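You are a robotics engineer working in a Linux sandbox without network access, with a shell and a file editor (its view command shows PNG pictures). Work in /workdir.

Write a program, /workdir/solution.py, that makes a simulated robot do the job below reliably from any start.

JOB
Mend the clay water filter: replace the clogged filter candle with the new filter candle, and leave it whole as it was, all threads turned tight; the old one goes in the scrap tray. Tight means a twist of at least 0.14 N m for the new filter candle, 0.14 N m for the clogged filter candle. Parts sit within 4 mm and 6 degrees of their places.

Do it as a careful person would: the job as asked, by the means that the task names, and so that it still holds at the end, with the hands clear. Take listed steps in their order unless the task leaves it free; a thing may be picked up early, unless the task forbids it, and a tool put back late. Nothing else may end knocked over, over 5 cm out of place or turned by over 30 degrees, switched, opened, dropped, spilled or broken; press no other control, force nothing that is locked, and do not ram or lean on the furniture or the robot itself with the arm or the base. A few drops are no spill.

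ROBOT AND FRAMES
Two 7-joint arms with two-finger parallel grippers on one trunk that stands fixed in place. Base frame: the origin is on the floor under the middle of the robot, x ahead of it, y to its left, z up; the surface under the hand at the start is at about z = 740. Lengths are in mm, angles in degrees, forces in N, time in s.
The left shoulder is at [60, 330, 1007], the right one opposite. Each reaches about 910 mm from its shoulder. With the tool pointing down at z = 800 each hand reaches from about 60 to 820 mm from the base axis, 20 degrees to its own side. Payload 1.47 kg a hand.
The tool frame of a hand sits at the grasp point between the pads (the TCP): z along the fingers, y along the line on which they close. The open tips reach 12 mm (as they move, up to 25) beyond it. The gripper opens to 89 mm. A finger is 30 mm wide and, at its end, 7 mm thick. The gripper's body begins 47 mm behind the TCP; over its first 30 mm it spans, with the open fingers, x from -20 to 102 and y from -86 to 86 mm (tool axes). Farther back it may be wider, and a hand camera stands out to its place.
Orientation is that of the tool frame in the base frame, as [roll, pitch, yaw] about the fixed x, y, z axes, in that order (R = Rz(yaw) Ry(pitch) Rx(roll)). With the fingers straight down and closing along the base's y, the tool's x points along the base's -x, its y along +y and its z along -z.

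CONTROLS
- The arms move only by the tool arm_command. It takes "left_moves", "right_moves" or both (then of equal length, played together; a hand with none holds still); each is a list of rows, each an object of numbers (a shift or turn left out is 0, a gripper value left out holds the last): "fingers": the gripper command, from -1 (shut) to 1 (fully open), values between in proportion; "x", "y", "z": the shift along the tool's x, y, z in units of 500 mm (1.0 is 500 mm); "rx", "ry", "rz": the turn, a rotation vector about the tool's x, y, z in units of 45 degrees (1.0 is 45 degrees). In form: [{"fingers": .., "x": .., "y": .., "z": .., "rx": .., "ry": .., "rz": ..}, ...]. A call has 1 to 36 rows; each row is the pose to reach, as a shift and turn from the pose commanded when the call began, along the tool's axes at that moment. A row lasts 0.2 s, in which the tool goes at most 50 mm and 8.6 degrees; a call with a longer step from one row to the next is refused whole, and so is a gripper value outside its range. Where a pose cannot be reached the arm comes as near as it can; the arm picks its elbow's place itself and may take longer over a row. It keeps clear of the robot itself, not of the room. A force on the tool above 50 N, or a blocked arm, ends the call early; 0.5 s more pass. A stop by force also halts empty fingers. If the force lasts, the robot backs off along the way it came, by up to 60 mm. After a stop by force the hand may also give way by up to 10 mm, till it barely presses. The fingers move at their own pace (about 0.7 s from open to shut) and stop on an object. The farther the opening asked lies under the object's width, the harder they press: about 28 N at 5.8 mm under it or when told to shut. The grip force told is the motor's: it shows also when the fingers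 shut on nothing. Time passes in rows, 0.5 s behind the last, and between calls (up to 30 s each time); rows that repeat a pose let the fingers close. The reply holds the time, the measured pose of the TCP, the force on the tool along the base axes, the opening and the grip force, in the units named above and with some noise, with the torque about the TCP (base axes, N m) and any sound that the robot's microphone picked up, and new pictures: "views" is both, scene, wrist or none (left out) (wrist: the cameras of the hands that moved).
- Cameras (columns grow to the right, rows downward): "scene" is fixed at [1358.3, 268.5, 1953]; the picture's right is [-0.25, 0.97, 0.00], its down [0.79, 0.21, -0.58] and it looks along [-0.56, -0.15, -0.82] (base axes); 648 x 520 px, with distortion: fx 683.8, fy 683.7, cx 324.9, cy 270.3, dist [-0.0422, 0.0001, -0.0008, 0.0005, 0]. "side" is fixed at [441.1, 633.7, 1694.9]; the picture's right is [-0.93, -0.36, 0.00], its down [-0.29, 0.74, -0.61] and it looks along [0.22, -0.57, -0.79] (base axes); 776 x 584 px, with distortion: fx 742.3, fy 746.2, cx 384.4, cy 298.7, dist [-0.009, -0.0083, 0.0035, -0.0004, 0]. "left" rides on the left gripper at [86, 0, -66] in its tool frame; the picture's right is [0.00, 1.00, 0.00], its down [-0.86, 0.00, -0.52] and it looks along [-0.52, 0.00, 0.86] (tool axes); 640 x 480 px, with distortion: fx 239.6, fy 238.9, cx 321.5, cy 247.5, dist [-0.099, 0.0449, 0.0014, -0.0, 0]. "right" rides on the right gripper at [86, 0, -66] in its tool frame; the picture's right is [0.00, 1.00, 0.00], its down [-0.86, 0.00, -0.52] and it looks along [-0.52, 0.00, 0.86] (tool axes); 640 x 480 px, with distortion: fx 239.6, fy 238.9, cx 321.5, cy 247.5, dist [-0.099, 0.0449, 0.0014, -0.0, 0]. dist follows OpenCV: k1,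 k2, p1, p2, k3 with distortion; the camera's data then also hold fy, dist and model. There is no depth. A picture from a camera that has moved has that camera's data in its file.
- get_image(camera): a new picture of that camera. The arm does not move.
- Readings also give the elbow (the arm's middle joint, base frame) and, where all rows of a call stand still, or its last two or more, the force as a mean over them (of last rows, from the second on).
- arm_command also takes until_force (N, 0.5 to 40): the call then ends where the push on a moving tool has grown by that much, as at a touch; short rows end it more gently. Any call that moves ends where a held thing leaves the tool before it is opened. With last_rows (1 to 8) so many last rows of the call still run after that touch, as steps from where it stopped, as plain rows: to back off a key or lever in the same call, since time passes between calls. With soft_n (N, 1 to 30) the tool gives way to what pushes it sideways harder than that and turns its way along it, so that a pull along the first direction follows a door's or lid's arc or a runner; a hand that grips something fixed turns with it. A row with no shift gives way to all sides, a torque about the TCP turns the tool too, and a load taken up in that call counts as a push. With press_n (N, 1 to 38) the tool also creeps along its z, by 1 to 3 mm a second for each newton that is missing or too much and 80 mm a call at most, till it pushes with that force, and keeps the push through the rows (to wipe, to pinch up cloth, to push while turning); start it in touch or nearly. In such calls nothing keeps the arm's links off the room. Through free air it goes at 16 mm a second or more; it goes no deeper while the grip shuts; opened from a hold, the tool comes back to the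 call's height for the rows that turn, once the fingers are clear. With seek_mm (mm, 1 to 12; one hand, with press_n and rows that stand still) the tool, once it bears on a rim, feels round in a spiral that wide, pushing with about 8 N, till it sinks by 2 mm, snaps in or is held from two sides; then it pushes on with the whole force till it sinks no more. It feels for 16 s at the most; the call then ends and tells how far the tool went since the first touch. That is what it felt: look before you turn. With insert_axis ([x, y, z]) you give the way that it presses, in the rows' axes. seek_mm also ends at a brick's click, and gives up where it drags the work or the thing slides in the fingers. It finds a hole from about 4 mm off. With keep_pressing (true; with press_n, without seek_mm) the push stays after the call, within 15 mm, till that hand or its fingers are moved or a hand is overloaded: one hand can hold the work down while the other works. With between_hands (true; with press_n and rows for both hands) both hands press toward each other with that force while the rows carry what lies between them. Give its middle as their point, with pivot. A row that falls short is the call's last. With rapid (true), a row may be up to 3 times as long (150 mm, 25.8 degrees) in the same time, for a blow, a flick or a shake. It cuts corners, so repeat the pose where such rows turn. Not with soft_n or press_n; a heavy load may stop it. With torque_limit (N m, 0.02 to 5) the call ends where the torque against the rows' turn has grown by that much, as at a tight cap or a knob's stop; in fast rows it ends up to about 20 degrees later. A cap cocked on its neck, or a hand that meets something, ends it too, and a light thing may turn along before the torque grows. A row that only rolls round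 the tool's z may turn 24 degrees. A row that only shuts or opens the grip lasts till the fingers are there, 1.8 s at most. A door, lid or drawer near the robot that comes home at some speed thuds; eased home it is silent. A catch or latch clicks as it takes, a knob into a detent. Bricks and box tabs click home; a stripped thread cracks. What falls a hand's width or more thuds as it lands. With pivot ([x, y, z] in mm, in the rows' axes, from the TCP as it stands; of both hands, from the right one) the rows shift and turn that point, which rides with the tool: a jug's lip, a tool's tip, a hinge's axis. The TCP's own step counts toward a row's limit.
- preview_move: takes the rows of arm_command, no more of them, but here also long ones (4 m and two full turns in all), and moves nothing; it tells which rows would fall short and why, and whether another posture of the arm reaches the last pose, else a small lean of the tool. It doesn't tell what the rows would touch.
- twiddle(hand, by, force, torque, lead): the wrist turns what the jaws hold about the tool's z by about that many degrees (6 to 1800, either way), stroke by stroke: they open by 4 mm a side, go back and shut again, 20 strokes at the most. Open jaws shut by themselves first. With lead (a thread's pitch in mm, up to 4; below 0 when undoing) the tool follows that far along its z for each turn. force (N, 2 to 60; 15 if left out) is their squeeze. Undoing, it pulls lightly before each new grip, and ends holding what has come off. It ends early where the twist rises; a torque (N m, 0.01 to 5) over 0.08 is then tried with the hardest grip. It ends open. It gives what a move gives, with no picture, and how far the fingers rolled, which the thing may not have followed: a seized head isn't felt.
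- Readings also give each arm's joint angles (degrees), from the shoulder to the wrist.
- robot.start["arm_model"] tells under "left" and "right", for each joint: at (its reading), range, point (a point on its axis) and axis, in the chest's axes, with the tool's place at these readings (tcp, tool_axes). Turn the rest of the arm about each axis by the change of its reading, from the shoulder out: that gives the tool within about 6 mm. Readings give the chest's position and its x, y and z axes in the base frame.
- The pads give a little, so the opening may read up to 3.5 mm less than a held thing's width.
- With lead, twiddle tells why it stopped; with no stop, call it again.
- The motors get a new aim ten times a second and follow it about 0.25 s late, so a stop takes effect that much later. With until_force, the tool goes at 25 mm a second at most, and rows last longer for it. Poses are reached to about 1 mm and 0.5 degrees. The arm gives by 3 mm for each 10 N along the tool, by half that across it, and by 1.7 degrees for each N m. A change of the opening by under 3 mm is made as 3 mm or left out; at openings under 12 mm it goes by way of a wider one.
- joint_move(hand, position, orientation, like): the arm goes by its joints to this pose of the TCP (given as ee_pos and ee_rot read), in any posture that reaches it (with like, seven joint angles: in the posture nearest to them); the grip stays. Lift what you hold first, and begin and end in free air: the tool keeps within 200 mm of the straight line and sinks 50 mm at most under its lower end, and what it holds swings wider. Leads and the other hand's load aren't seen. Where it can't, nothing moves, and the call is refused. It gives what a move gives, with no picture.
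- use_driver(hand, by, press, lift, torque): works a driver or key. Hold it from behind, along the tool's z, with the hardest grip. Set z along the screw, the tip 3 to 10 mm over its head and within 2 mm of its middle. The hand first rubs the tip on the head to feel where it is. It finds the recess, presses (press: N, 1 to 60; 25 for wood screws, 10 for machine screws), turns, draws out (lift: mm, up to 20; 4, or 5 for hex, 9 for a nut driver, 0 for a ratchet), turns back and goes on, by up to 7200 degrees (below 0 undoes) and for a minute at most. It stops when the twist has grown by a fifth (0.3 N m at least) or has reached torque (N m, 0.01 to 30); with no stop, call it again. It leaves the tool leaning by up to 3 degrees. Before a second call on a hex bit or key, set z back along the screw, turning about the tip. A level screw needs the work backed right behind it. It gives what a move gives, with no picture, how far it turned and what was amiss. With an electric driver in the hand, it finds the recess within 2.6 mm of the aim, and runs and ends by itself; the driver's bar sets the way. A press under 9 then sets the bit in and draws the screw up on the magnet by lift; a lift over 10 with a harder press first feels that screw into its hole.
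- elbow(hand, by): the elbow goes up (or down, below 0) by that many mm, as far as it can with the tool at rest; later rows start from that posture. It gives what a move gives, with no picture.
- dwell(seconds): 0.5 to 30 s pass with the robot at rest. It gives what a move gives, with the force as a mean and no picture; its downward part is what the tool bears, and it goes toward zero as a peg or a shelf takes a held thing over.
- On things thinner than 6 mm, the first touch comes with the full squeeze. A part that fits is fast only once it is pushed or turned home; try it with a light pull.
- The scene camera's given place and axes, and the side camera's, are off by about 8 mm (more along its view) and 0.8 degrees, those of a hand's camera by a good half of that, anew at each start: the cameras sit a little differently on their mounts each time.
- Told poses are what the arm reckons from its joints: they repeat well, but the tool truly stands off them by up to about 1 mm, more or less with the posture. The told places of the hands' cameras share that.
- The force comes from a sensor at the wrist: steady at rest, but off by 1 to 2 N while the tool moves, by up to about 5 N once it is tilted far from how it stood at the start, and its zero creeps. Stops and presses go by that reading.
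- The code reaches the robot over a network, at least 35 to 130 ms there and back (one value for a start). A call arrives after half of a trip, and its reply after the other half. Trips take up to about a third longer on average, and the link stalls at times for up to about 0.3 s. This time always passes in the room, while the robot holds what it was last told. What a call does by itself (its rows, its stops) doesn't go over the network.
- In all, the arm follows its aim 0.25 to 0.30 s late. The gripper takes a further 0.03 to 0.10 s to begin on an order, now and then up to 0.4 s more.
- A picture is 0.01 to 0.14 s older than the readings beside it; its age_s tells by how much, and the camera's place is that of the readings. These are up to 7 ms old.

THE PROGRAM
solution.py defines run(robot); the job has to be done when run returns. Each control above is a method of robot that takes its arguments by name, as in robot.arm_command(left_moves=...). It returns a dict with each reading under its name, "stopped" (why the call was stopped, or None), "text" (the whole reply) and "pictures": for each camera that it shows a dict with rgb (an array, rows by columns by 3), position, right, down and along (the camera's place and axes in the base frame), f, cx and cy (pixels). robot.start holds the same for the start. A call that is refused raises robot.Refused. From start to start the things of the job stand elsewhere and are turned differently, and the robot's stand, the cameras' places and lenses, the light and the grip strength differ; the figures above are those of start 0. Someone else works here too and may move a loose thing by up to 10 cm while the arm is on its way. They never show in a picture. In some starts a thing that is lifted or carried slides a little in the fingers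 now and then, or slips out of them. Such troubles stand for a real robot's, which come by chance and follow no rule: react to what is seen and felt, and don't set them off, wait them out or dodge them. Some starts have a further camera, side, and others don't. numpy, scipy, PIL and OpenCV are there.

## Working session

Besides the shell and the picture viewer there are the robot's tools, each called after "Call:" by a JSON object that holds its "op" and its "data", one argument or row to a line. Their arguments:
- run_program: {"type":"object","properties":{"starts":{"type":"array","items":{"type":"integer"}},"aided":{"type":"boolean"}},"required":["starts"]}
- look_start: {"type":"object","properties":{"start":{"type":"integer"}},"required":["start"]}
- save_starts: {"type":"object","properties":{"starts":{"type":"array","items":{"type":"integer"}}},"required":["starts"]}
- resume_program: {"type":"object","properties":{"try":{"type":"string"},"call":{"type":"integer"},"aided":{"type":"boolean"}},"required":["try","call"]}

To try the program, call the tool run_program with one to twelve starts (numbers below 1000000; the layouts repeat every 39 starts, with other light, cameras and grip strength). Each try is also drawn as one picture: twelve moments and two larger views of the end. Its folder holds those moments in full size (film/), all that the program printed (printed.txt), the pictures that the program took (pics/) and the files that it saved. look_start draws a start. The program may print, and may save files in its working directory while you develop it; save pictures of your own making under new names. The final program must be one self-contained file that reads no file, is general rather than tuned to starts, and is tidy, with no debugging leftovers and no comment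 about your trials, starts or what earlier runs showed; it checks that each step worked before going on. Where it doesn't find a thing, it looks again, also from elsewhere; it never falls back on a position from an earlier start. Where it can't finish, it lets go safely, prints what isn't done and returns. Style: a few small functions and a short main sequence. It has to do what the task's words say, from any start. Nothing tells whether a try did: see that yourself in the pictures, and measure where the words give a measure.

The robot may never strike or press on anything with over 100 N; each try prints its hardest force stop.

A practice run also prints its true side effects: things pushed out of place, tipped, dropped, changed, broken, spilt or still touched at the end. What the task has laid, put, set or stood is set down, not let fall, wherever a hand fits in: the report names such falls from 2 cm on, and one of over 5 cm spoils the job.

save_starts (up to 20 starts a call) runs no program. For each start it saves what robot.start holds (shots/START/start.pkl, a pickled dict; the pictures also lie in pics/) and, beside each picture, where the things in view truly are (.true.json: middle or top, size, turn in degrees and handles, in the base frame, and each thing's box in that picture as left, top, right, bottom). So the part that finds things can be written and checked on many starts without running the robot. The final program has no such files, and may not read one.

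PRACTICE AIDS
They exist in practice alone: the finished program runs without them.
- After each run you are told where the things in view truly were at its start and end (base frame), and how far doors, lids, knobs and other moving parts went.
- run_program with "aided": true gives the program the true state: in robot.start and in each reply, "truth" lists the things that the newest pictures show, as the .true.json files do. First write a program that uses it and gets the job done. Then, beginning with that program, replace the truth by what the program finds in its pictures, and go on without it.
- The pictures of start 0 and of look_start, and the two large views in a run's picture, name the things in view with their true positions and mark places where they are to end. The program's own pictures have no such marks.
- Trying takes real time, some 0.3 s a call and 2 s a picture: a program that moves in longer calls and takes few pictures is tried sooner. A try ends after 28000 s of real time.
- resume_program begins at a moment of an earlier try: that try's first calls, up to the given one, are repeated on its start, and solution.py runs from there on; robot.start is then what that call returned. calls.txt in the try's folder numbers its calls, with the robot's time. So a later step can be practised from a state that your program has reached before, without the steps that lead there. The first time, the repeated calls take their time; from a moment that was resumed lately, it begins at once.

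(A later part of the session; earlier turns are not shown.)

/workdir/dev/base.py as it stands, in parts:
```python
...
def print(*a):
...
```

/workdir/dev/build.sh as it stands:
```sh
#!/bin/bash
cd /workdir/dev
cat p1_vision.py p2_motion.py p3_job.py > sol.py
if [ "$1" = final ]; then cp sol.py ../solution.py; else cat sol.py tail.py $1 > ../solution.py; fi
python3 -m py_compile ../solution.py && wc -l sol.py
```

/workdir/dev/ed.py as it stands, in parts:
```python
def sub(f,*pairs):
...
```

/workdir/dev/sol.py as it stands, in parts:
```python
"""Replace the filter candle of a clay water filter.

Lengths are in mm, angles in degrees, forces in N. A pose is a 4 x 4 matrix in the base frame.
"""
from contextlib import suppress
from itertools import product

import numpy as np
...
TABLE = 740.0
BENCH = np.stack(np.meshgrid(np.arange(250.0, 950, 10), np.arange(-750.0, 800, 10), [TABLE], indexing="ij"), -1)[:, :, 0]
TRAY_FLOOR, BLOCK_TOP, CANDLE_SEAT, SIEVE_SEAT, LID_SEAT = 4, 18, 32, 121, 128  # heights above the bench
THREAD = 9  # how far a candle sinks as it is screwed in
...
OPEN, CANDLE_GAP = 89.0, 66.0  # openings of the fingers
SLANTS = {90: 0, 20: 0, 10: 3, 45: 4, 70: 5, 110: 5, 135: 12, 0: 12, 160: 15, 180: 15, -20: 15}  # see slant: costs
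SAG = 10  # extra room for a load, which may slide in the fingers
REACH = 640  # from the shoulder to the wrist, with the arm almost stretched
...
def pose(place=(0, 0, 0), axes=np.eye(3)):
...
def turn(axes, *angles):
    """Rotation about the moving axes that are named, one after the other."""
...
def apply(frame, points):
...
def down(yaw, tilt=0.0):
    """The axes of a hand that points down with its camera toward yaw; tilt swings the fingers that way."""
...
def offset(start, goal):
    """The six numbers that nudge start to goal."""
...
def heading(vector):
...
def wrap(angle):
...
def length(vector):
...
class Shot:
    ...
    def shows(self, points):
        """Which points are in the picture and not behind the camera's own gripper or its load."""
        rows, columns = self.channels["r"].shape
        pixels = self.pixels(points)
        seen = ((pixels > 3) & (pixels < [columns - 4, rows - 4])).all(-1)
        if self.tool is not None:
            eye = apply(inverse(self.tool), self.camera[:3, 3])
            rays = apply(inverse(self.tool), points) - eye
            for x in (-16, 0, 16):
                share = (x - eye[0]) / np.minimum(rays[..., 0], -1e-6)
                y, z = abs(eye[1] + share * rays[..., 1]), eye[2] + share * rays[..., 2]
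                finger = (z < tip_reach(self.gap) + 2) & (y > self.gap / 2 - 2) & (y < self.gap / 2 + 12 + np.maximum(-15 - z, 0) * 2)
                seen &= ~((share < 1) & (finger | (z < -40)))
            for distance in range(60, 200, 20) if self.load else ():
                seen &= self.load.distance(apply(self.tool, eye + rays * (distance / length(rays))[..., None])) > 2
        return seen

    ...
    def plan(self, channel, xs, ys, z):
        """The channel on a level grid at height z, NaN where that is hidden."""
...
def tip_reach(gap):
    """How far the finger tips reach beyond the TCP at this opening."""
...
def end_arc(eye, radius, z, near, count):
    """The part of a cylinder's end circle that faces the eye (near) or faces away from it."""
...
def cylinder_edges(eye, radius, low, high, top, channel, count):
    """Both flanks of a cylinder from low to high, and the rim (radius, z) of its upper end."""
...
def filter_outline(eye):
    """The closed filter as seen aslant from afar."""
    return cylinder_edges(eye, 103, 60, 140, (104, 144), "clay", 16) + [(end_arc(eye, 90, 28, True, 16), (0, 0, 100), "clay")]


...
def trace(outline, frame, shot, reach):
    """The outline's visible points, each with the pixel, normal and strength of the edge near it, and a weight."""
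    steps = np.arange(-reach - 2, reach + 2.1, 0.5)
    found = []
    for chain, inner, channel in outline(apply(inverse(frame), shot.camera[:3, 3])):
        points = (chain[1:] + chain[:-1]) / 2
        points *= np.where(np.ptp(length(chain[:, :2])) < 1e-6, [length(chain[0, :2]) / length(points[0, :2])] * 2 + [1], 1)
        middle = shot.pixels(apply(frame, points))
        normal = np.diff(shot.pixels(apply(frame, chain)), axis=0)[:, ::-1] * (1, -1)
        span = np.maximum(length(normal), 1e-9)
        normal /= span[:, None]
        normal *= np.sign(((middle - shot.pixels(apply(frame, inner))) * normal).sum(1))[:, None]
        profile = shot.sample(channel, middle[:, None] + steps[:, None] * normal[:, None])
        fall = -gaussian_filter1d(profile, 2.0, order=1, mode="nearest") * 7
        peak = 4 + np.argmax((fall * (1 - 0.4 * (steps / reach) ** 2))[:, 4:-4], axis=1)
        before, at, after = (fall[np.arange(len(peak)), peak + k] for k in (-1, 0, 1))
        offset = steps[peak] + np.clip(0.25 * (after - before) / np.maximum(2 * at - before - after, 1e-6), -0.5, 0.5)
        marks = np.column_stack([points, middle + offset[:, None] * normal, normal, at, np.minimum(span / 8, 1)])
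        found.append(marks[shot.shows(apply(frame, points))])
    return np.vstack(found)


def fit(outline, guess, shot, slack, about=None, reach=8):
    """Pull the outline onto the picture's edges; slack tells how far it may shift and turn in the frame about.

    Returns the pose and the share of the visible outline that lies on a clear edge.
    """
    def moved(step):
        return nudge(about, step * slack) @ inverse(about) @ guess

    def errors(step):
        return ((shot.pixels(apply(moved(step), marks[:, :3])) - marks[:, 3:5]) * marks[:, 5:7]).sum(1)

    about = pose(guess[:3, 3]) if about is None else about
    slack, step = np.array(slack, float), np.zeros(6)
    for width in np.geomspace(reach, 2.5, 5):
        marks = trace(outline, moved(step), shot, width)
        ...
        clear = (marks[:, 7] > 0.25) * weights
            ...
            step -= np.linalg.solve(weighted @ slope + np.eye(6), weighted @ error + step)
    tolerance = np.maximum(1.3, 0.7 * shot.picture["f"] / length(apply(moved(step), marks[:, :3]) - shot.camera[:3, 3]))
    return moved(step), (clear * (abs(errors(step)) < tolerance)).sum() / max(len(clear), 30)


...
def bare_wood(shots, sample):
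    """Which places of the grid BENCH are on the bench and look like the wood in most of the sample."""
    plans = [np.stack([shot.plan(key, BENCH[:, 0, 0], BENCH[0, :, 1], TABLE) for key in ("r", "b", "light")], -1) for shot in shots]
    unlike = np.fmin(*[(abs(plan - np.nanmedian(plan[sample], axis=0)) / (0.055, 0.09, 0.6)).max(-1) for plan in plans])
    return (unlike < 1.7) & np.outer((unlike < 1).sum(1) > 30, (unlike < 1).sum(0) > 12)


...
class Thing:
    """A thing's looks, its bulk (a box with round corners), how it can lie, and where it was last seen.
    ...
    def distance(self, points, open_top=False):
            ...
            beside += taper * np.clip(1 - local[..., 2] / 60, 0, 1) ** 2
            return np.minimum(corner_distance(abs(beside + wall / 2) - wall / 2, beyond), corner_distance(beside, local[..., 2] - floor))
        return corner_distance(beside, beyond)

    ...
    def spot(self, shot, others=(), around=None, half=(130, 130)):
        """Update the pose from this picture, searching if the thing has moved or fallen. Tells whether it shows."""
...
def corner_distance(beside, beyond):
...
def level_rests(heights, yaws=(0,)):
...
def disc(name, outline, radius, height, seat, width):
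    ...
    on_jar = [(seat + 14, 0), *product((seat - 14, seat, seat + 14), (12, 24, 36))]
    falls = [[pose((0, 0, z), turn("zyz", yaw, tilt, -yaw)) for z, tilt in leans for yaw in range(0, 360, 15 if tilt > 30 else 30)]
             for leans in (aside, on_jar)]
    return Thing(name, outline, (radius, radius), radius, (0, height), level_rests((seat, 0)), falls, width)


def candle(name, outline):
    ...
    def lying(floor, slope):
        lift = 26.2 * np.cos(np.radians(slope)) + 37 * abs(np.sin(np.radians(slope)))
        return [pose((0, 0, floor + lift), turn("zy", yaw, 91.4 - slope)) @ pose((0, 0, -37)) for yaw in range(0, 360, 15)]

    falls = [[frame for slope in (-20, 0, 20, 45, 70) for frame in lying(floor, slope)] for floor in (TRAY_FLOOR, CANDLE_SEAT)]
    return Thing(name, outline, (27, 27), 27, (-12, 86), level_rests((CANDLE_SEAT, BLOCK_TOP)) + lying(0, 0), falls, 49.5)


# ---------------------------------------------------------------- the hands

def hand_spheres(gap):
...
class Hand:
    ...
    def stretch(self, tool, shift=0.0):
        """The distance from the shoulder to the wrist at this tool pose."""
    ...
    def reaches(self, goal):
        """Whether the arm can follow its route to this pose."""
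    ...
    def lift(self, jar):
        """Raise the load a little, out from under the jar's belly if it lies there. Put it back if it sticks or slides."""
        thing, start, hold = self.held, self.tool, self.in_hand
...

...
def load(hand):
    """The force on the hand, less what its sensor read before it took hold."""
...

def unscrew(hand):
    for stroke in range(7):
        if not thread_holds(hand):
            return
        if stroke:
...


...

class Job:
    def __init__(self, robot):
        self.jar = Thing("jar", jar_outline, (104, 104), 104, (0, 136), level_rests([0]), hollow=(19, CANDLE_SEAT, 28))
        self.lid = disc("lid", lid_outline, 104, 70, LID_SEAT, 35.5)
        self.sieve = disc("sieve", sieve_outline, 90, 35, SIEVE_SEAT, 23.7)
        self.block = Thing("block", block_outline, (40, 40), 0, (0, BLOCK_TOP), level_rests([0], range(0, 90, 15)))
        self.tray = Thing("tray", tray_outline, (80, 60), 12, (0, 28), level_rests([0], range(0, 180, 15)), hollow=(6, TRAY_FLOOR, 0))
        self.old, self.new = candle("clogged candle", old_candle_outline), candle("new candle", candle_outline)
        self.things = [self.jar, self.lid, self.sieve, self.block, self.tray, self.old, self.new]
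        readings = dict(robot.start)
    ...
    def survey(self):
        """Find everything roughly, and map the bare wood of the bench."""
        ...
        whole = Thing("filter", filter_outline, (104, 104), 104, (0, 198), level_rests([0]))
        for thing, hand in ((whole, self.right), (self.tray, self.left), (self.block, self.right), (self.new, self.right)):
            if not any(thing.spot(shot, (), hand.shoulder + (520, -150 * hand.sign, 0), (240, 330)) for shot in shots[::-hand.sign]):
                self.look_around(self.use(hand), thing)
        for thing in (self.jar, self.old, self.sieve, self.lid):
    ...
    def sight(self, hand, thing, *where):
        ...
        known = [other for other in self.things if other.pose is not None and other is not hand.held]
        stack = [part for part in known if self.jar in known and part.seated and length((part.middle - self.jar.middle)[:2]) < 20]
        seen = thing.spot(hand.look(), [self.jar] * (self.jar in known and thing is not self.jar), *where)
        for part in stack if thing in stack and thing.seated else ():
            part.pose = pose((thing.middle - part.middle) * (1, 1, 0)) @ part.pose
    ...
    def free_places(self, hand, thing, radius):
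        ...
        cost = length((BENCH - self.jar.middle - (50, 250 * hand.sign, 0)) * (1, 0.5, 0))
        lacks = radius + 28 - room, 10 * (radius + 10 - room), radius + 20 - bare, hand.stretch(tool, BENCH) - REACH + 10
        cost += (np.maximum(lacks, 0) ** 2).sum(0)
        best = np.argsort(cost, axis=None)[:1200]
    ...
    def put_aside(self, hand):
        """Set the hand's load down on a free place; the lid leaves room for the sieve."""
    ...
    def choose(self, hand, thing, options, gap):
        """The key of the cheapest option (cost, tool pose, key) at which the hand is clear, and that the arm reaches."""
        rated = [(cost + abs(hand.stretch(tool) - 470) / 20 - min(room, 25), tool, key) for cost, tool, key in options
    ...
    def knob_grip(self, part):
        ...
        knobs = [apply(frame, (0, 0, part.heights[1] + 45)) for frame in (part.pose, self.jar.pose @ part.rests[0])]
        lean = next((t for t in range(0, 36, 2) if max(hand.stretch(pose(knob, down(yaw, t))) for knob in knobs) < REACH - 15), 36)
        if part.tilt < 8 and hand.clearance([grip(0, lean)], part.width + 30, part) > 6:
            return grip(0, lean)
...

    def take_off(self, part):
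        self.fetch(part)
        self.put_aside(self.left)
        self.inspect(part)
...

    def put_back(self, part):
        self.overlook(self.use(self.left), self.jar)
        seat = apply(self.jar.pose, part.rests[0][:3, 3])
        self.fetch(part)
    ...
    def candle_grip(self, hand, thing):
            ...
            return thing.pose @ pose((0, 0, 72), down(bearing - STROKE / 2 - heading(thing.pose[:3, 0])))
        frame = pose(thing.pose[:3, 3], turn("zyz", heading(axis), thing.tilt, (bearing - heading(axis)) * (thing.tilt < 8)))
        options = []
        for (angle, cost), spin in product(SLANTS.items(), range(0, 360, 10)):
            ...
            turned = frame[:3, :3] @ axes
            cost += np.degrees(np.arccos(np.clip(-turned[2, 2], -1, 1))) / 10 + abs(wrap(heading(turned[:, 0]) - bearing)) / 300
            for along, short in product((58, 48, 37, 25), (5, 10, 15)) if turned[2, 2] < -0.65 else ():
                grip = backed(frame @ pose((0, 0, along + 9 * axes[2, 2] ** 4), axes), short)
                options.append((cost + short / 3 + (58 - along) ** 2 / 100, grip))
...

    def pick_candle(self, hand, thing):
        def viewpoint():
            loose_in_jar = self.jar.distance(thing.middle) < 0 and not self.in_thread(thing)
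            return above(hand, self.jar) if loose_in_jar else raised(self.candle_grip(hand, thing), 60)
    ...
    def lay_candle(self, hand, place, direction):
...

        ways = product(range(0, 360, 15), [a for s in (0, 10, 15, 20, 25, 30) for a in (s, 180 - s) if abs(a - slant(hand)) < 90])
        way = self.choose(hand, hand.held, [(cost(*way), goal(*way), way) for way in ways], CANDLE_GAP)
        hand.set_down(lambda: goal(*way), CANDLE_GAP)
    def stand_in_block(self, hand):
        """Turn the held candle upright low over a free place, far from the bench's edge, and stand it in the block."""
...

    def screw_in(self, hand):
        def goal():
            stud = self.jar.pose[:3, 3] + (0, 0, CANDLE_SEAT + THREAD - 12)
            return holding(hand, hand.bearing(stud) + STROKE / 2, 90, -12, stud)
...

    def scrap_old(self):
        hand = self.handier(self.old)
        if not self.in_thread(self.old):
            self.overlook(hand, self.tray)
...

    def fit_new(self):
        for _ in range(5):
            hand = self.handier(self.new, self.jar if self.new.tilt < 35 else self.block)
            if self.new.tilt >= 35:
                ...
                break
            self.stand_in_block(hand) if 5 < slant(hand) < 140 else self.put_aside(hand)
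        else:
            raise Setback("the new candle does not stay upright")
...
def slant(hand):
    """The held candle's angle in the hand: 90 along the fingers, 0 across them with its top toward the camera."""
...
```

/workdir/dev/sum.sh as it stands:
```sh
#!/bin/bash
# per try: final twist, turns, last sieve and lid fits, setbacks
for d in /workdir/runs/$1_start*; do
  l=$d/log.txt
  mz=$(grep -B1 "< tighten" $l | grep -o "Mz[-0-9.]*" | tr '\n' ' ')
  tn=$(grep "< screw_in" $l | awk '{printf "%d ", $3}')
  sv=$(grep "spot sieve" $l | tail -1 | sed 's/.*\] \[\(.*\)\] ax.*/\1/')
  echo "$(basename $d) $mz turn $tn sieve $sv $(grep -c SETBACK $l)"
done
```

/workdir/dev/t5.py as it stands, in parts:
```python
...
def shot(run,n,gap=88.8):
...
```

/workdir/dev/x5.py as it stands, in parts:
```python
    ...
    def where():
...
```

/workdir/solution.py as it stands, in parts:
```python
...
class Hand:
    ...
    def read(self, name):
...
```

```bash
cd /workdir; dev/sum.sh 034; grep -v image runs/034_start116/log.txt | sed -n '/> fit_new/,/> screw_in/p' | sed 's/ F\[.*Mz[-0-9.]*//' | cut -c1-170 | uniq -c -f1 | head -70
```

```text
034_start109 Mz0.21  turn 1070  sieve 581.0 0.8 878.0 0
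034_start110 Mz0.2  turn 1070  sieve 630.7 50.2 878.1 0
034_start111 Mz0.2  turn 1069  sieve 680.9 -51.0 877.9 0
034_start112 Mz0.23  turn 1071  sieve 631.3 -47.8 879.0 0
034_start113 Mz0.22  turn 1072  sieve 680.5 -100.2 878.2 1
034_start114 Mz0.21  turn 1069  sieve 678.9 -100.2 878.1 0
034_start115 Mz0.21  turn 1071  sieve 580.9 50.2 878.2 1
034_start116 Mz0.21  turn 1071  sieve 632.0 -0.2 878.1 1
034_start117 Mz0.23  turn 1072  sieve 630.3 -50.0 878.0 0
034_start118 Mz0.24  turn 1073  sieve 579.3 0.6 878.6 0
034_start119 Mz0.22  turn 1068  sieve 630.7 -48.8 878.1 0
034_start120 Mz0.2  turn 1069  sieve 631.7 -49.5 878.2 1
      1 > fit_new
      1 #99 [180] l n11  p[350.7 329.7 1057.5] r[-179.6 0.1 -0.4] g89.0 q7 17 q[34, -41, -23, 134, -16, 85]  
      1 #100 [183] r n13  p[516.2 -189.8 878.9] r[-179.7 0.1 17.1] g89.0 q7 -0 q[15, 8, 2, 123, 0, 49]  
      1    spot block True [1.0] [520.5 -188.8 749.5] ax[0.001, 0.001, 1.0] yaw 0.4 
      1 #102 [185] r n6  p[458.7 -118.5 896.1] r[179.8 0.1 28.0] g89.0 q7 0 q[21, 2, 7, 127, -1, 51]  
      1    spot new candle True [0.82, 0.98] [462.1 -116.4 768.6] ax[0.995, 0.087, 0.048] yaw 3.6 
      1 > pick_candle new candle
      1 #104 [187] r n8  p[451.3 -117.9 837.8] r[-169.8 7.0 6.9] g89.0 q7 7 q[18, 9, 6, 129, 15, 47]  
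      1    spot new candle True [0.76, 0.79] [462.2 -116.6 766.7] ax[0.997, 0.071, -0.023] yaw -175.9 
      1 > take new candle
      1 #106 [188] r n1  p[451.3 -117.8 838.0] r[-169.9 7.0 7.0] g65.9 q7 7 q[18, 9, 6, 129, 15, 47]  
      1 #107 [190] r n5  p[459.1 -124.3 810.0] r[-169.9 11.0 5.7] g65.9 q7 6 q[17, 15, 5, 125, 15, 48]  
      1 #108 [192] r n7 {'until_force': 6} p[452.8 -119.1 777.0] r[-169.9 11.0 5.7] g65.9 q7 6 q[18, 19, 6, 127, 16, 43]  
      1 #109 [194] r n1  p[452.8 -119.3 777.3] r[-169.5 11.1 5.7] g49.3 q7 5 q[18, 19, 6, 127, 17, 43]  
      1 #110 [196] r n7 {'until_force': 11} p[452.5 -119.6 802.2] r[-169.5 11.2 5.8] g49.3 q7 6 q[17, 16, 6, 126, 16, 47]  
      1    hold new candle [0.95] change [-0.5 0.0 -0.9 0.0 -1.2 0.1] [461.4 -117.3 792.4] tilt 92.5 
      1 > stand_in_block
      1 #112 [201] r n22  p[679.3 -249.1 833.4] r[179.8 0.0 7.3] g49.3 q7 -1 q[9, 38, -2, 86, 2, 56]  
      1 #113 [202] r n2  p[680.5 -250.5 811.8] r[179.8 0.0 7.3] g49.3 q7 -1 q[9, 40, -2, 87, 2, 54]  
      1 #114 preview every row is in reach
      1 #115 [206] r n17  p[676.5 -258.9 809.9] r[-179.1 -81.1 69.3] g49.3 q7 -116 q[-65, 85, 68, 101, 17, 37]  
      1 ! SETBACK stand_in_block the hand has no room to handle the new candle
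      1 > let_go
      1 > put_aside
      1 > lay_candle
      1 #116 preview every row is in reach
      1 #117 [211] r n22  p[689.8 -250.0 806.7] r[-179.9 9.1 179.9] g49.3 q7 -143 q[-32, 50, 51, 93, -50, 52]  
      1    hold new candle [0.93] change [-0.1 0.0 0.5 -0.0 0.6 -0.0] [680.4 -249.9 796.7] tilt 89.7 
      1 > touch_down
      1 #119 [212] r n2  p[689.6 -250.1 807.1] r[179.7 9.4 179.8] g49.3 q7 -143 q[-32, 50, 51, 93, -50, 51]  
      1 #120 [216] r n18 {'until_force': 3.5} p[689.3 -250.1 778.3] r[179.7 9.5 179.8] g49.3 q7 -142 q[-31, 52, 49, 94, -53, 48] stopped in row 14 (right hand): the force on the 
      1 < touch_down 1.2355377747061311
      1 #121 [217] r n1  p[689.4 -250.0 778.3] r[-179.9 9.2 -179.6] g65.6 q7 -142 q[-31, 52, 49, 93, -53, 49]  
      1 #122 [218] r n3  p[680.2 -250.1 832.5] r[-179.9 9.2 -179.6] g65.6 q7 -144 q[-34, 46, 53, 95, -48, 52]  
      1 > fit_new
      1 #123 [223] r n22  p[535.5 -194.0 878.8] r[-179.9 0.7 31.7] g88.3 q7 -7 q[-22, 14, 40, 118, -12, 52]  
      1 #124 [225] r n4  p[520.0 -188.4 879.5] r[-180.0 0.0 16.9] g88.3 q7 6 q[-20, 11, 38, 122, -8, 50]  
      1    spot block True [1.0] [520.8 -189.0 749.8] ax[0.002, 0.001, 1.0] yaw 0.1 
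      1 #126 [227] r n8  p[680.4 -250.2 898.5] r[179.9 -0.1 7.7] g88.3 q7 11 q[-15, 38, 31, 81, -20, 67]  
      1    spot new candle True [0.74, 0.94] [682.3 -249.9 766.4] ax[-1.0, -0.004, 0.007] yaw 92.6 
      1 > pick_candle new candle
      1 #128 [232] r n22  p[661.7 -249.4 899.2] r[-179.8 17.1 158.8] g88.3 q7 -118 q[-37, 33, 56, 104, -48, 51]  
      1 #129 [234] r n6  p[658.7 -249.8 830.3] r[179.8 19.6 179.9] g88.3 q7 -132 q[-41, 40, 54, 110, -60, 36]  
      1    spot new candle True [0.88, 0.88] [679.9 -250.4 766.1] ax[-1.0, -0.004, -0.024] yaw 0.3 
      1 > take new candle
      1 #131 [235] r n1  p[658.9 -250.0 830.6] r[179.8 19.6 179.9] g66.6 q7 -132 q[-41, 40, 54, 110, -60, 36]  
      1 #132 [237] r n4  p[644.9 -250.3 802.8] r[-179.9 21.2 -179.8] g66.6 q7 -126 q[-40, 39, 50, 114, -66, 31]  
      1 #133 [239] r n7 {'until_force': 6} p[657.8 -250.8 770.7] r[179.7 21.4 -179.9] g66.6 q7 -124 q[-36, 44, 45, 111, -70, 29]  
      1 #134 [241] r n1  p[657.8 -250.7 770.7] r[179.7 21.4 -179.9] g49.3 q7 -124 q[-36, 44, 45, 111, -70, 29]  
      1 #135 [243] r n7 {'until_force': 11} p[657.0 -250.6 795.5] r[179.7 21.4 -179.9] g49.3 q7 -127 q[-38, 42, 48, 112, -66, 31]  
      1    hold new candle [0.63, 0.46, 0.41, 0.37, 0.76, 0.43, 0.44, 0.44, 0.26] change [-1.3 0.1 -0.2 -0.0 0.1 -0.0] [680.3 -250.4 791.6] tilt 91.3 
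      1 > stand_in_block
      1 #137 [248] r n22  p[677.4 -250.2 820.9] r[179.8 2.7 29.2] g49.3 q7 -7 q[-14, 44, 30, 83, -25, 62]  
      1 #138 [249] r n5  p[679.6 -249.8 821.5] r[180.0 -0.1 7.5] g49.3 q7 13 q[-14, 42, 29, 86, -23, 57]  
      1 #139 preview every row is in reach
      1 #140 [253] r n16  p[678.9 -254.5 842.5] r[-179.4 -69.8 69.3] g49.3 q7 -80 q[-69, 91, 78, 105, -24, 34]  
      1 #141 preview every row is in reach
      1 #142 [257] r n16  p[521.1 -193.1 861.2] r[178.9 -69.9 101.1] g49.3 q7 -88 q[-76, 90, 80, 117, -23, 58]  
      1    hold new candle [0.78] change [1.8 -0.1 -2.5 0.0 2.2 -0.0] [520.6 -189.5 840.8] tilt 2.3 
      1 > touch_down
      1 #144 [258] r n2  p[521.2 -191.3 860.7] r[-179.5 -67.4 99.6] g49.3 q7 -86 q[-75, 88, 81, 118, -23, 57]  
      1 #145 [262] r n22 {'until_force': 3.5} p[521.2 -191.2 820.5] r[-179.6 -67.6 99.6] g49.3 q7 -89 q[-74, 91, 77, 116, -26, 56] stopped in row 19 (right hand): the force on th
      1 < touch_down 2.153925584528224
      1 #146 [264] r n1  p[521.3 -191.3 820.5] r[-179.5 -67.7 99.5] g88.3 q7 -89 q[-74, 91, 77, 116, -26, 56]  
      1 #147 [265] r n3  p[530.0 -242.3 841.3] r[-179.5 -67.7 99.5] g88.3 q7 -90 q[-78, 89, 79, 112, -23, 64]  
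      1 #148 [270] r n20  p[520.3 -188.2 929.8] r[179.9 -0.3 16.9] g88.3 q7 11 q[-51, 13, 72, 118, -14, 58]  
      1    spot new candle True [0.94] [521.1 -188.7 795.0] ax[0.001, 0.0, 1.0] yaw -0.0 
      1 > pick_candle new candle
      1 #150 [271] r n4  p[521.3 -188.6 890.2] r[-179.8 0.2 17.2] g88.3 q7 15 q[-46, 18, 66, 120, -20, 54]  
      1    spot new candle True [0.84] [520.7 -189.1 794.9] ax[0.001, 0.001, 1.0] yaw -0.0 
```

```bash
cd /workdir/dev; ./build.sh final; python3 -m pyflakes ../solution.py 2>&1 | head; awk '{ if (length($0)>120) c++; if (length($0)>m) m=length($0)} END {print c, m}' ../solution.py; python3 - <<'EOF'
import ast,re,collections
src=open('/workdir/solution.py').read()
t=ast.parse(src)
defs=[]
for n in ast.walk(t):
    if isinstance(n,(ast.FunctionDef,ast.ClassDef)): defs.append(n.name)
    if isinstance(n,ast.Name) and isinstance(n.ctx,ast.Store): defs.append(n.id)
    if isinstance(n,ast.Attribute) and isinstance(n.ctx,ast.Store): defs.append(n.attr)
    if isinstance(n,ast.alias): defs.append(n.asname or n.name)
uses=collections.Counter()
for n in ast.walk(t):
    if isinstance(n,ast.Name) and isinstance(n.ctx,ast.Load): uses[n.id]+=1
    if isinstance(n,ast.Attribute) and isinstance(n.ctx,ast.Load): uses[n.attr]+=1
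print('unused',sorted({d for d in defs if not uses[d]}))
for n in ast.walk(t):
    if isinstance(n,ast.FunctionDef):
        names={x.id for x in ast.walk(n) if isinstance(x,ast.Name) and isinstance(x.ctx,ast.Load)}
        un=[a.arg for a in n.args.args if a.arg not in names and a.arg!='self']
        if un: print(n.name,un)
print(sorted(((n.end_lineno-n.lineno+1,n.name) for n in ast.walk(t) if isinstance(n,ast.FunctionDef)),reverse=True)[:10])
print([n.name for n in ast.walk(t) if isinstance(n,ast.FunctionDef) and not ast.get_docstring(n) and n.end_lineno-n.lineno>7])
EOF
awk 'length($0)>120 {print NR": "length($0)}' ../solution.py | tr '\n' ' '; grep -n -i -E "truth|open\(|debug|trial|start [0-9]|print" ../solution.py
```

```text
1129 sol.py
python3.13: No module named pyflakes
21 137
unused ['_', '__init__', 'run']
lid_outline ['eye']
jar_outline ['eye']
block_outline ['eye']
fingers_outline ['eye']
[(27, 'search'), (24, 'fit'), (24, 'candle_grip'), (20, 'trace'), (20, 'spot'), (20, 'fit_new'), (18, 'screw_in'), (17, 'put_aside'), (16, 'shows'), (16, 'check_hold')]
['unscrew', 'run', '__init__', 'pixels', '__init__', 'pick_candle', 'screw_in', 'scrap_old', 'fit_new']
13: 121 133: 134 210: 126 248: 124 336: 132 399: 137 445: 131 454: 123 456: 127 457: 122 636: 123 779: 134 792: 123 793: 133 802: 130 852: 121 876: 121 894: 131 951: 125 956: 128 992: 130 1110:            print(f"Setback: {setback}.")
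1129:    print("Not done: " + ", ".join(step[0] for step in steps) + "." if steps else "The filter is mended.")
```

```bash
cd /workdir/dev; cp sol.py v3_sol.py; python3 - <<'EOF'
from ed import *
sub("p1_vision.py",
('''"""Replace the filter candle of a clay water filter.

Lengths''', '''"""Replace the filter candle of a clay water filter.

The hand cameras find each thing by fitting its outline to their pictures. The lid and the sieve go aside, the
clogged candle is unscrewed and laid in the tray, the new one is stood in its block, taken from above and screwed in
tight, and the sieve and the lid go back. A step whose check fails raises Setback and is begun anew.

Lengths'''),
('''BENCH = np.stack(np.meshgrid(np.arange(250.0, 950, 10), np.arange(-750.0, 800, 10), [TABLE], indexing="ij"), -1)[:, :, 0]
''', '''BENCH = np.array([[(x, y, TABLE) for y in range(-750, 800, 10)] for x in range(250, 950, 10)])
'''),
('''SLANTS = {90: 0, 20: 0, 10: 3, 45: 4, 70: 5, 110: 5, 135: 12, 0: 12, 160: 15, 180: 15, -20: 15}  # see slant: costs
''', '''SLANTS = {90: 0, 20: 0, 10: 3, 45: 4, 70: 5, 110: 5, 135: 12, 0: 12, 160: 15, 180: 15, -20: 15}  # cost of each slant()
'''),
('''                finger = (z < tip_reach(self.gap) + 2) & (y > self.gap / 2 - 2) & (y < self.gap / 2 + 12 + np.maximum(-15 - z, 0) * 2)
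''', '''                thickness = 12 + np.maximum(-15 - z, 0) * 2
                finger = (z < tip_reach(self.gap) + 2) & (y > self.gap / 2 - 2) & (y < self.gap / 2 + thickness)
'''),
('''    return cylinder_edges(eye, 103, 60, 140, (104, 144), "clay", 16) + [(end_arc(eye, 90, 28, True, 16), (0, 0, 100), "clay")]
''', '''    foot = end_arc(eye, 90, 28, True, 16)
    return cylinder_edges(eye, 103, 60, 140, (104, 144), "clay", 16) + [(foot, (0, 0, 100), "clay")]
'''),
('''        points *= np.where(np.ptp(length(chain[:, :2])) < 1e-6, [length(chain[0, :2]) / length(points[0, :2])] * 2 + [1], 1)
''', '''        if np.ptp(length(chain[:, :2])) < 1e-6:  # on an arc, the middles of the chords move out onto it
            points[:, :2] *= length(chain[0, :2]) / length(points[0, :2])
'''),
('''        offset = steps[peak] + np.clip(0.25 * (after - before) / np.maximum(2 * at - before - after, 1e-6), -0.5, 0.5)
        marks = np.column_stack([points, middle + offset[:, None] * normal, normal, at, np.minimum(span / 8, 1)])
''', '''        edge = steps[peak] + np.clip(0.25 * (after - before) / np.maximum(2 * at - before - after, 1e-6), -0.5, 0.5)
        marks = np.column_stack([points, middle + edge[:, None] * normal, normal, at, np.minimum(span / 8, 1)])
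'''),
('''    tolerance = np.maximum(1.3, 0.7 * shot.picture["f"] / length(apply(moved(step), marks[:, :3]) - shot.camera[:3, 3]))
''', '''    distance = length(apply(moved(step), marks[:, :3]) - shot.camera[:3, 3])
    tolerance = np.maximum(1.3, 0.7 * shot.picture["f"] / distance)
'''),
('''    plans = [np.stack([shot.plan(key, BENCH[:, 0, 0], BENCH[0, :, 1], TABLE) for key in ("r", "b", "light")], -1) for shot in shots]
''', '''    xs, ys = BENCH[:, 0, 0], BENCH[0, :, 1]
    plans = [np.stack([shot.plan(key, xs, ys, TABLE) for key in ("r", "b", "light")], -1) for shot in shots]
'''),
)
sub("p2_motion.py",
('''            return np.minimum(corner_distance(abs(beside + wall / 2) - wall / 2, beyond), corner_distance(beside, local[..., 2] - floor))
''', '''            from_wall = corner_distance(abs(beside + wall / 2) - wall / 2, beyond)
            return np.minimum(from_wall, corner_distance(beside, local[..., 2] - floor))
'''),
('''    falls = [[pose((0, 0, z), turn("zyz", yaw, tilt, -yaw)) for z, tilt in leans for yaw in range(0, 360, 15 if tilt > 30 else 30)]
             for leans in (aside, on_jar)]
''', '''    falls = [[pose((0, 0, z), turn("zyz", yaw, tilt, -yaw)) for z, tilt in leans
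              for yaw in range(0, 360, 15 if tilt > 30 else 30)] for leans in (aside, on_jar)]
'''),
('''        return [pose((0, 0, floor + lift), turn("zy", yaw, 91.4 - slope)) @ pose((0, 0, -37)) for yaw in range(0, 360, 15)]

    falls = [[frame for slope in (-20, 0, 20, 45, 70) for frame in lying(floor, slope)] for floor in (TRAY_FLOOR, CANDLE_SEAT)]
    return Thing(name, outline, (27, 27), 27, (-12, 86), level_rests((CANDLE_SEAT, BLOCK_TOP)) + lying(0, 0), falls, 49.5)
''', '''        return [pose((0, 0, floor + lift), turn("zy", yaw, 91.4 - slope)) @ pose((0, 0, -37))
                for yaw in range(0, 360, 15)]

    rests = level_rests((CANDLE_SEAT, BLOCK_TOP)) + lying(0, 0)
    falls = [[frame for slope in (-20, 0, 20, 45, 70) for frame in lying(floor, slope)]
             for floor in (TRAY_FLOOR, CANDLE_SEAT)]
    return Thing(name, outline, (27, 27), 27, (-12, 86), rests, falls, 49.5)
'''),
('''"""Raise the load a little, out from under the jar's belly if it lies there. Put it back if it sticks or slides."""''',
 '''"""Raise the load a little, and out from under the jar's belly. Put it back if it sticks or slides."""'''),
)
sub("p3_job.py",
('''def unscrew(hand):
''', '''def unscrew(hand):
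    """Turn the held candle out, stroke by stroke, until it comes up at a light pull."""
'''),
('''class Job:
    def __init__(self, robot):
        self.jar = Thing("jar", jar_outline, (104, 104), 104, (0, 136), level_rests([0]), hollow=(19, CANDLE_SEAT, 28))
''', '''class Job:
    """What is known of the bench, and the steps of the work."""

    def __init__(self, robot):
        self.jar = Thing("jar", jar_outline, (104, 104), 104, (0, 136), level_rests([0]), hollow=(19, CANDLE_SEAT, 28))
'''),
('''        self.tray = Thing("tray", tray_outline, (80, 60), 12, (0, 28), level_rests([0], range(0, 180, 15)), hollow=(6, TRAY_FLOOR, 0))
''', '''        self.tray = Thing("tray", tray_outline, (80, 60), 12, (0, 28), level_rests([0], range(0, 180, 15)),
                          hollow=(6, TRAY_FLOOR, 0))
'''),
('''        for thing, hand in ((whole, self.right), (self.tray, self.left), (self.block, self.right), (self.new, self.right)):
            if not any(thing.spot(shot, (), hand.shoulder + (520, -150 * hand.sign, 0), (240, 330)) for shot in shots[::-hand.sign]):
''', '''        for thing in (whole, self.tray, self.block, self.new):
            hand = self.left if thing is self.tray else self.right
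            ahead = hand.shoulder + (520, -150 * hand.sign, 0)
            if not any(thing.spot(shot, (), ahead, (240, 330)) for shot in shots[::-hand.sign]):
'''),
('''        stack = [part for part in known if self.jar in known and part.seated and length((part.middle - self.jar.middle)[:2]) < 20]
''', '''        stack = [part for part in known
                 if self.jar in known and part.seated and length((part.middle - self.jar.middle)[:2]) < 20]
'''),
('''        lacks = radius + 28 - room, 10 * (radius + 10 - room), radius + 20 - bare, hand.stretch(tool, BENCH) - REACH + 10
''', '''        too_far = hand.stretch(tool, BENCH) - REACH + 10
        lacks = radius + 28 - room, 10 * (radius + 10 - room), radius + 20 - bare, too_far
'''),
('''"""The key of the cheapest option (cost, tool pose, key) at which the hand is clear, and that the arm reaches."""''',
 '''"""The key of the cheapest option (cost, tool pose, key) that has room for the hand and is in reach."""'''),
('''        lean = next((t for t in range(0, 36, 2) if max(hand.stretch(pose(knob, down(yaw, t))) for knob in knobs) < REACH - 15), 36)
''', '''        lean = next((tilt for tilt in range(0, 36, 2)
                     if max(hand.stretch(pose(knob, down(yaw, tilt))) for knob in knobs) < REACH - 15), 36)
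'''),
('''        frame = pose(thing.pose[:3, 3], turn("zyz", heading(axis), thing.tilt, (bearing - heading(axis)) * (thing.tilt < 8)))
''', '''        roll = bearing - heading(axis) if thing.tilt < 8 else 0
        frame = pose(thing.pose[:3, 3], turn("zyz", heading(axis), thing.tilt, roll))
'''),
('''            cost += np.degrees(np.arccos(np.clip(-turned[2, 2], -1, 1))) / 10 + abs(wrap(heading(turned[:, 0]) - bearing)) / 300
''', '''            cost += np.degrees(np.arccos(np.clip(-turned[2, 2], -1, 1))) / 10
            cost += abs(wrap(heading(turned[:, 0]) - bearing)) / 300
'''),
('''        ways = product(range(0, 360, 15), [a for s in (0, 10, 15, 20, 25, 30) for a in (s, 180 - s) if abs(a - slant(hand)) < 90])
''', '''        angles = [angle for slope in (0, 10, 15, 20, 25, 30) for angle in (slope, 180 - slope)]
        ways = product(range(0, 360, 15), [angle for angle in angles if abs(angle - slant(hand)) < 90])
'''),
('''    def pick_candle(self, hand, thing):
''', '''    def pick_candle(self, hand, thing):
        """Take a candle from wherever it is, unscrewing it if it sits in its thread."""
'''),
('''    def screw_in(self, hand):
''', '''    def screw_in(self, hand):
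        """Set the held candle on the thread, turn it until it catches, and tighten it. Tells how far it turned."""
'''),
('''    def scrap_old(self):
''', '''    def scrap_old(self):
        """Bring the clogged candle to the tray, and see that it lies there."""
'''),
('''    def fit_new(self):
''', '''    def fit_new(self):
        """Get the new candle upright in the hand, by way of the block, and screw it home."""
'''),
('''            self.stand_in_block(hand) if 5 < slant(hand) < 140 else self.put_aside(hand)
''', '''            if 5 < slant(hand) < 140:
                self.stand_in_block(hand)
            else:
                self.put_aside(hand)
'''),
('''    def take_off(self, part):
''', '''    def take_off(self, part):
        """Move the lid or the sieve to the bench, and see that it lies there."""
'''),
('''    def put_back(self, part):
''', '''    def put_back(self, part):
        """Move the lid or the sieve to its seat on the jar, and see that it sits there."""
'''),
)
EOF
./build.sh final; awk 'length($0)>120 {print NR": "$0}' ../solution.py; timeout 500 python3 mock.py 2>&1 | grep -c mended; diff <(python3 -c "
import sol,v3_sol,numpy as np
print(np.array_equal(sol.BENCH,v3_sol.BENCH), sol.BENCH.dtype, sol.BENCH.shape)") /dev/null
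```

```text
1163 sol.py
38
1d0
< True float64 (70, 155, 3)
```

```bash
cd /workdir/dev; python3 - <<'EOF'
import pickle, numpy as np, sol, v3_sol
class R:
    def __init__(s, st): s.start = st
    class Refused(Exception): pass
    def get_image(s, camera): return {"pictures": s.start["pictures"]}
for n in (0, 7, 20, 35):
    st = pickle.load(open(f'../shots/{n}/start.pkl', 'rb')); out = []
    for m in (sol, v3_sol):
        j = m.Job(R(st))
        try: j.survey()
        except Exception as e: print('exc', type(e).__name__)
        out.append((np.array([t.pose for t in j.things if t.pose is not None]), j.bare))
    print(n, np.abs(out[0][0] - out[1][0]).max(), np.array_equal(out[0][1], out[1][1]))
EOF
cmp sol.py ../solution.py && echo final-in-place
```

```text
0 0.0 True
7 0.0 True
20 0.0 True
35 0.0 True
final-in-place
```

Call:
{"op": "run_program", "data": {
  "starts": [121,122,123,124,125,126,127,128,129,130,131,132]
}}

```text
start 121: the program ran to its end; ended at 412 s after 211 calls; force stops 0; side effects: none; picture: runs/035_start121/film.png
truly, at the start (base frame, mm): clay lid middle [630.0, 0.0, 903.0], turned -90.0 degrees; new filter candle middle [508.0, -319.0, 766.0], turned -111.0 degrees; scrap top [515.0, 220.0, 744.0], turned -90.0 degrees; candle block middle [530.0, -212.0, 749.0], turned -116.0 degrees; scrap tray middle [515.0, 220.0, 754.0], turned -90.0 degrees; upper filter jar middle [630.0, 0.0, 808.0], turned -90.0 degrees
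truly, at the end (base frame, mm): clay lid middle [631.0, -1.0, 903.0], turned -90.0 degrees; new filter candle middle [630.0, 0.0, 809.0], turned 4.0 degrees; clogged filter candle middle [502.0, 213.0, 770.0], turned 179.0 degrees; scrap top [515.0, 220.0, 744.0], turned -90.0 degrees; scrap tray middle [515.0, 220.0, 754.0], turned -90.0 degrees; candle block middle [530.0, -211.0, 749.0], turned -116.0 degrees
The filter is mended.

start 122: the program ran to its end; ended at 373 s after 201 calls; force stops 0; side effects: none; picture: runs/035_start122/film.png
truly, at the start (base frame, mm): clay lid middle [580.0, 0.0, 903.0], turned -90.0 degrees; new filter candle middle [440.0, -304.0, 766.0], turned -107.0 degrees; scrap top [465.0, 220.0, 744.0], turned -90.0 degrees; candle block middle [470.0, -190.0, 749.0], turned -90.0 degrees; upper filter jar middle [580.0, 0.0, 808.0], turned -90.0 degrees; scrap tray middle [465.0, 220.0, 754.0], turned -90.0 degrees
truly, at the end (base frame, mm): clay lid middle [581.0, 0.0, 903.0], turned -90.0 degrees; new filter candle middle [580.0, 0.0, 809.0], turned 128.0 degrees; clogged filter candle middle [467.0, 222.0, 770.0], turned -27.0 degrees; scrap top [465.0, 220.0, 744.0], turned -90.0 degrees; scrap tray middle [465.0, 220.0, 754.0], turned -90.0 degrees; candle block middle [470.0, -190.0, 749.0], turned -90.0 degrees
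The filter is mended.

start 123: the program ran to its end; ended at 380 s after 206 calls; force stops 0; side effects: none; picture: runs/035_start123/film.png
truly, at the start (base frame, mm): clay lid middle [630.0, 0.0, 903.0], turned -90.0 degrees; new filter candle middle [639.0, -251.0, 766.0], turned 115.0 degrees; scrap top [515.0, 220.0, 744.0], turned -90.0 degrees; scrap tray middle [515.0, 220.0, 754.0], turned -90.0 degrees; upper filter jar middle [630.0, 0.0, 808.0], turned -90.0 degrees; candle block middle [520.0, -190.0, 749.0], turned -90.0 degrees
truly, at the end (base frame, mm): clay lid middle [631.0, -1.0, 903.0], turned -90.0 degrees; new filter candle middle [630.0, 0.0, 809.0], turned 19.0 degrees; clogged filter candle middle [516.0, 227.0, 770.0], turned -28.0 degrees; scrap top [515.0, 220.0, 744.0], turned -90.0 degrees; scrap tray middle [515.0, 220.0, 754.0], turned -90.0 degrees; candle block middle [520.0, -190.0, 749.0], turned -90.0 degrees
The filter is mended.

start 124: the program ran to its end; ended at 389 s after 199 calls; force stops 0; side effects: none; picture: runs/035_start124/film.png
truly, at the start (base frame, mm): clay lid middle [580.0, 50.0, 903.0], turned -90.0 degrees; new filter candle middle [461.0, -258.0, 766.0], turned 79.0 degrees; scrap top [465.0, 270.0, 744.0], turned -90.0 degrees; candle block middle [470.0, -140.0, 749.0], turned -90.0 degrees; upper filter jar middle [580.0, 50.0, 808.0], turned -90.0 degrees; scrap tray middle [465.0, 270.0, 754.0], turned -90.0 degrees
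truly, at the end (base frame, mm): clay lid middle [581.0, 50.0, 903.0], turned -90.0 degrees; new filter candle middle [580.0, 50.0, 809.0], turned 121.0 degrees; clogged filter candle middle [458.0, 259.0, 770.0], turned -166.0 degrees; scrap top [465.0, 270.0, 744.0], turned -90.0 degrees; scrap tray middle [465.0, 270.0, 754.0], turned -90.0 degrees; candle block middle [470.0, -140.0, 749.0], turned -90.0 degrees; upper filter jar middle [580.0, 50.0, 808.0], turned -90.0 degrees
The filter is mended.

start 125: the program ran to its end; ended at 381 s after 211 calls; force stops 0; side effects: none; picture: runs/035_start125/film.png
truly, at the start (base frame, mm): clay lid middle [580.0, -50.0, 903.0], turned -90.0 degrees; new filter candle middle [588.0, -227.0, 766.0], turned -30.0 degrees; scrap top [465.0, 170.0, 744.0], turned -90.0 degrees; candle block middle [470.0, -240.0, 749.0], turned -90.0 degrees; upper filter jar middle [580.0, -50.0, 808.0], turned -90.0 degrees; scrap tray middle [465.0, 170.0, 754.0], turned -90.0 degrees
truly, at the end (base frame, mm): clay lid middle [583.0, -50.0, 903.0], turned -90.0 degrees; new filter candle middle [581.0, -49.0, 809.0], turned 54.0 degrees; clogged filter candle middle [467.0, 177.0, 770.0], turned -27.0 degrees; scrap top [465.0, 170.0, 744.0], turned -90.0 degrees; candle block middle [470.0, -239.0, 749.0], turned -90.0 degrees; scrap tray middle [465.0, 170.0, 754.0], turned -90.0 degrees
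Setback: the lid slipped out of the fingers.
The filter is mended.

start 126: the program ran to its end; ended at 409 s after 219 calls; force stops 0; side effects: none; picture: runs/035_start126/film.png
truly, at the start (base frame, mm): clay lid middle [580.0, 50.0, 903.0], turned -90.0 degrees; new filter candle middle [501.0, -271.0, 766.0], turned -53.0 degrees; scrap top [465.0, 270.0, 744.0], turned -90.0 degrees; candle block middle [574.0, -188.0, 749.0], turned -52.0 degrees; upper filter jar middle [580.0, 50.0, 808.0], turned -90.0 degrees; scrap tray middle [465.0, 270.0, 754.0], turned -90.0 degrees
truly, at the end (base frame, mm): clay lid middle [582.0, 50.0, 903.0], turned -90.0 degrees; new filter candle middle [580.0, 51.0, 809.0], turned -9.0 degrees; clogged filter candle middle [465.0, 278.0, 770.0], turned -31.0 degrees; scrap top [465.0, 270.0, 744.0], turned -90.0 degrees; scrap tray middle [465.0, 270.0, 754.0], turned -90.0 degrees; candle block middle [574.0, -188.0, 749.0], turned -52.0 degrees; upper filter jar middle [580.0, 51.0, 808.0], turned -90.0 degrees
Setback: the sieve slipped out of the fingers.
The filter is mended.

start 127: the program ran to its end; ended at 395 s after 206 calls; force stops 0; side effects: none; picture: runs/035_start127/film.png
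truly, at the start (base frame, mm): clay lid middle [580.0, 0.0, 903.0], turned -90.0 degrees; new filter candle middle [499.0, -241.0, 766.0], turned -93.0 degrees; scrap top [465.0, 220.0, 744.0], turned -90.0 degrees; upper filter jar middle [580.0, 0.0, 808.0], turned -90.0 degrees; scrap tray middle [465.0, 220.0, 754.0], turned -90.0 degrees; candle block middle [605.0, -222.0, 749.0], turned -84.0 degrees
truly, at the end (base frame, mm): clay lid middle [581.0, 0.0, 903.0], turned -90.0 degrees; new filter candle middle [580.0, 0.0, 809.0], turned 72.0 degrees; clogged filter candle middle [469.0, 227.0, 770.0], turned -29.0 degrees; scrap top [465.0, 220.0, 744.0], turned -90.0 degrees; scrap tray middle [465.0, 220.0, 754.0], turned -90.0 degrees; candle block middle [605.0, -223.0, 749.0], turned -84.0 degrees
The filter is mended.

start 128: the program ran to its end; ended at 383 s after 202 calls; force stops 0; side effects: none; picture: runs/035_start128/film.png
truly, at the start (base frame, mm): clay lid middle [580.0, 50.0, 903.0], turned -90.0 degrees; new filter candle middle [529.0, -241.0, 766.0], turned -49.0 degrees; scrap top [465.0, 270.0, 744.0], turned -90.0 degrees; scrap tray middle [465.0, 270.0, 754.0], turned -90.0 degrees; candle block middle [437.0, -129.0, 749.0], turned -116.0 degrees; upper filter jar middle [580.0, 50.0, 808.0], turned -90.0 degrees
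truly, at the end (base frame, mm): clay lid middle [580.0, 50.0, 903.0], turned -90.0 degrees; new filter candle middle [580.0, 50.0, 809.0], turned -56.0 degrees; clogged filter candle middle [454.0, 263.0, 770.0], turned 178.0 degrees; scrap top [465.0, 270.0, 744.0], turned -90.0 degrees; scrap tray middle [465.0, 270.0, 754.0], turned -90.0 degrees; candle block middle [437.0, -129.0, 749.0], turned -116.0 degrees; upper filter jar middle [580.0, 50.0, 808.0], turned -90.0 degrees
The filter is mended.

start 129: the program ran to its end; ended at 375 s after 203 calls; force stops 0; side effects: none; picture: runs/035_start129/film.png
truly, at the start (base frame, mm): clay lid middle [580.0, 0.0, 903.0], turned -90.0 degrees; new filter candle middle [553.0, -271.0, 766.0], turned 6.0 degrees; scrap top [465.0, 220.0, 744.0], turned -90.0 degrees; scrap tray middle [465.0, 220.0, 754.0], turned -90.0 degrees; candle block middle [470.0, -190.0, 749.0], turned -90.0 degrees; upper filter jar middle [580.0, 0.0, 808.0], turned -90.0 degrees
truly, at the end (base frame, mm): clay lid middle [581.0, -1.0, 903.0], turned -90.0 degrees; new filter candle middle [580.0, 0.0, 809.0], turned 112.0 degrees; clogged filter candle middle [467.0, 223.0, 770.0], turned -27.0 degrees; scrap top [465.0, 220.0, 744.0], turned -90.0 degrees; scrap tray middle [465.0, 220.0, 754.0], turned -90.0 degrees; candle block middle [470.0, -189.0, 749.0], turned -90.0 degrees
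The filter is mended.

start 130: the program ran to its end; ended at 377 s after 203 calls; force stops 0; side effects: none; picture: runs/035_start130/film.png
truly, at the start (base frame, mm): clay lid middle [580.0, 0.0, 903.0], turned -90.0 degrees; new filter candle middle [511.0, -282.0, 766.0], turned -86.0 degrees; scrap top [465.0, 220.0, 744.0], turned -90.0 degrees; candle block middle [548.0, -212.0, 749.0], turned -88.0 degrees; upper filter jar middle [580.0, 0.0, 808.0], turned -90.0 degrees; scrap tray middle [465.0, 220.0, 754.0], turned -90.0 degrees
truly, at the end (base frame, mm): clay lid middle [582.0, -1.0, 903.0], turned -92.0 degrees; new filter candle middle [580.0, 0.0, 809.0], turned 78.0 degrees; clogged filter candle middle [467.0, 224.0, 770.0], turned -27.0 degrees; scrap top [465.0, 220.0, 744.0], turned -90.0 degrees; scrap tray middle [465.0, 220.0, 754.0], turned -90.0 degrees; candle block middle [548.0, -213.0, 749.0], turned -88.0 degrees
The filter is mended.

start 131: the program ran to its end; ended at 392 s after 206 calls; force stops 0; side effects: none; picture: runs/035_start131/film.png
truly, at the start (base frame, mm): clay lid middle [630.0, 50.0, 903.0], turned -90.0 degrees; new filter candle middle [507.0, -239.0, 766.0], turned 176.0 degrees; scrap top [515.0, 270.0, 744.0], turned -90.0 degrees; candle block middle [520.0, -140.0, 749.0], turned -90.0 degrees; scrap tray middle [515.0, 270.0, 754.0], turned -90.0 degrees; upper filter jar middle [630.0, 50.0, 808.0], turned -90.0 degrees
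truly, at the end (base frame, mm): clay lid middle [631.0, 50.0, 903.0], turned -90.0 degrees; new filter candle middle [630.0, 50.0, 809.0], turned 109.0 degrees; clogged filter candle middle [512.0, 263.0, 770.0], turned -180.0 degrees; scrap top [515.0, 270.0, 744.0], turned -90.0 degrees; scrap tray middle [515.0, 270.0, 754.0], turned -90.0 degrees; candle block middle [520.0, -140.0, 749.0], turned -90.0 degrees
The filter is mended.

start 132: the program ran to its end; ended at 525 s after 303 calls; force stops 0; side effects: none; picture: runs/035_start132/film.png
truly, at the start (base frame, mm): clay lid middle [580.0, 0.0, 903.0], turned -90.0 degrees; new filter candle middle [397.0, -129.0, 766.0], turned 45.0 degrees; scrap top [465.0, 220.0, 744.0], turned -90.0 degrees; candle block middle [470.0, -190.0, 749.0], turned -90.0 degrees; upper filter jar middle [580.0, 0.0, 808.0], turned -90.0 degrees; scrap tray middle [465.0, 220.0, 754.0], turned -90.0 degrees
truly, at the end (base frame, mm): clay lid middle [582.0, 0.0, 903.0], turned -92.0 degrees; new filter candle middle [580.0, 0.0, 809.0], turned -120.0 degrees; clogged filter candle middle [458.0, 231.0, 770.0], turned -29.0 degrees; scrap top [465.0, 220.0, 744.0], turned -90.0 degrees; scrap tray middle [465.0, 220.0, 754.0], turned -90.0 degrees; candle block middle [470.0, -191.0, 749.0], turned -90.0 degrees
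Setback: the hand has no room to handle the new candle.
Setback: the new candle did not come up with the hand.
Setback: the new candle slipped out of the fingers.
The filter is mended.
```

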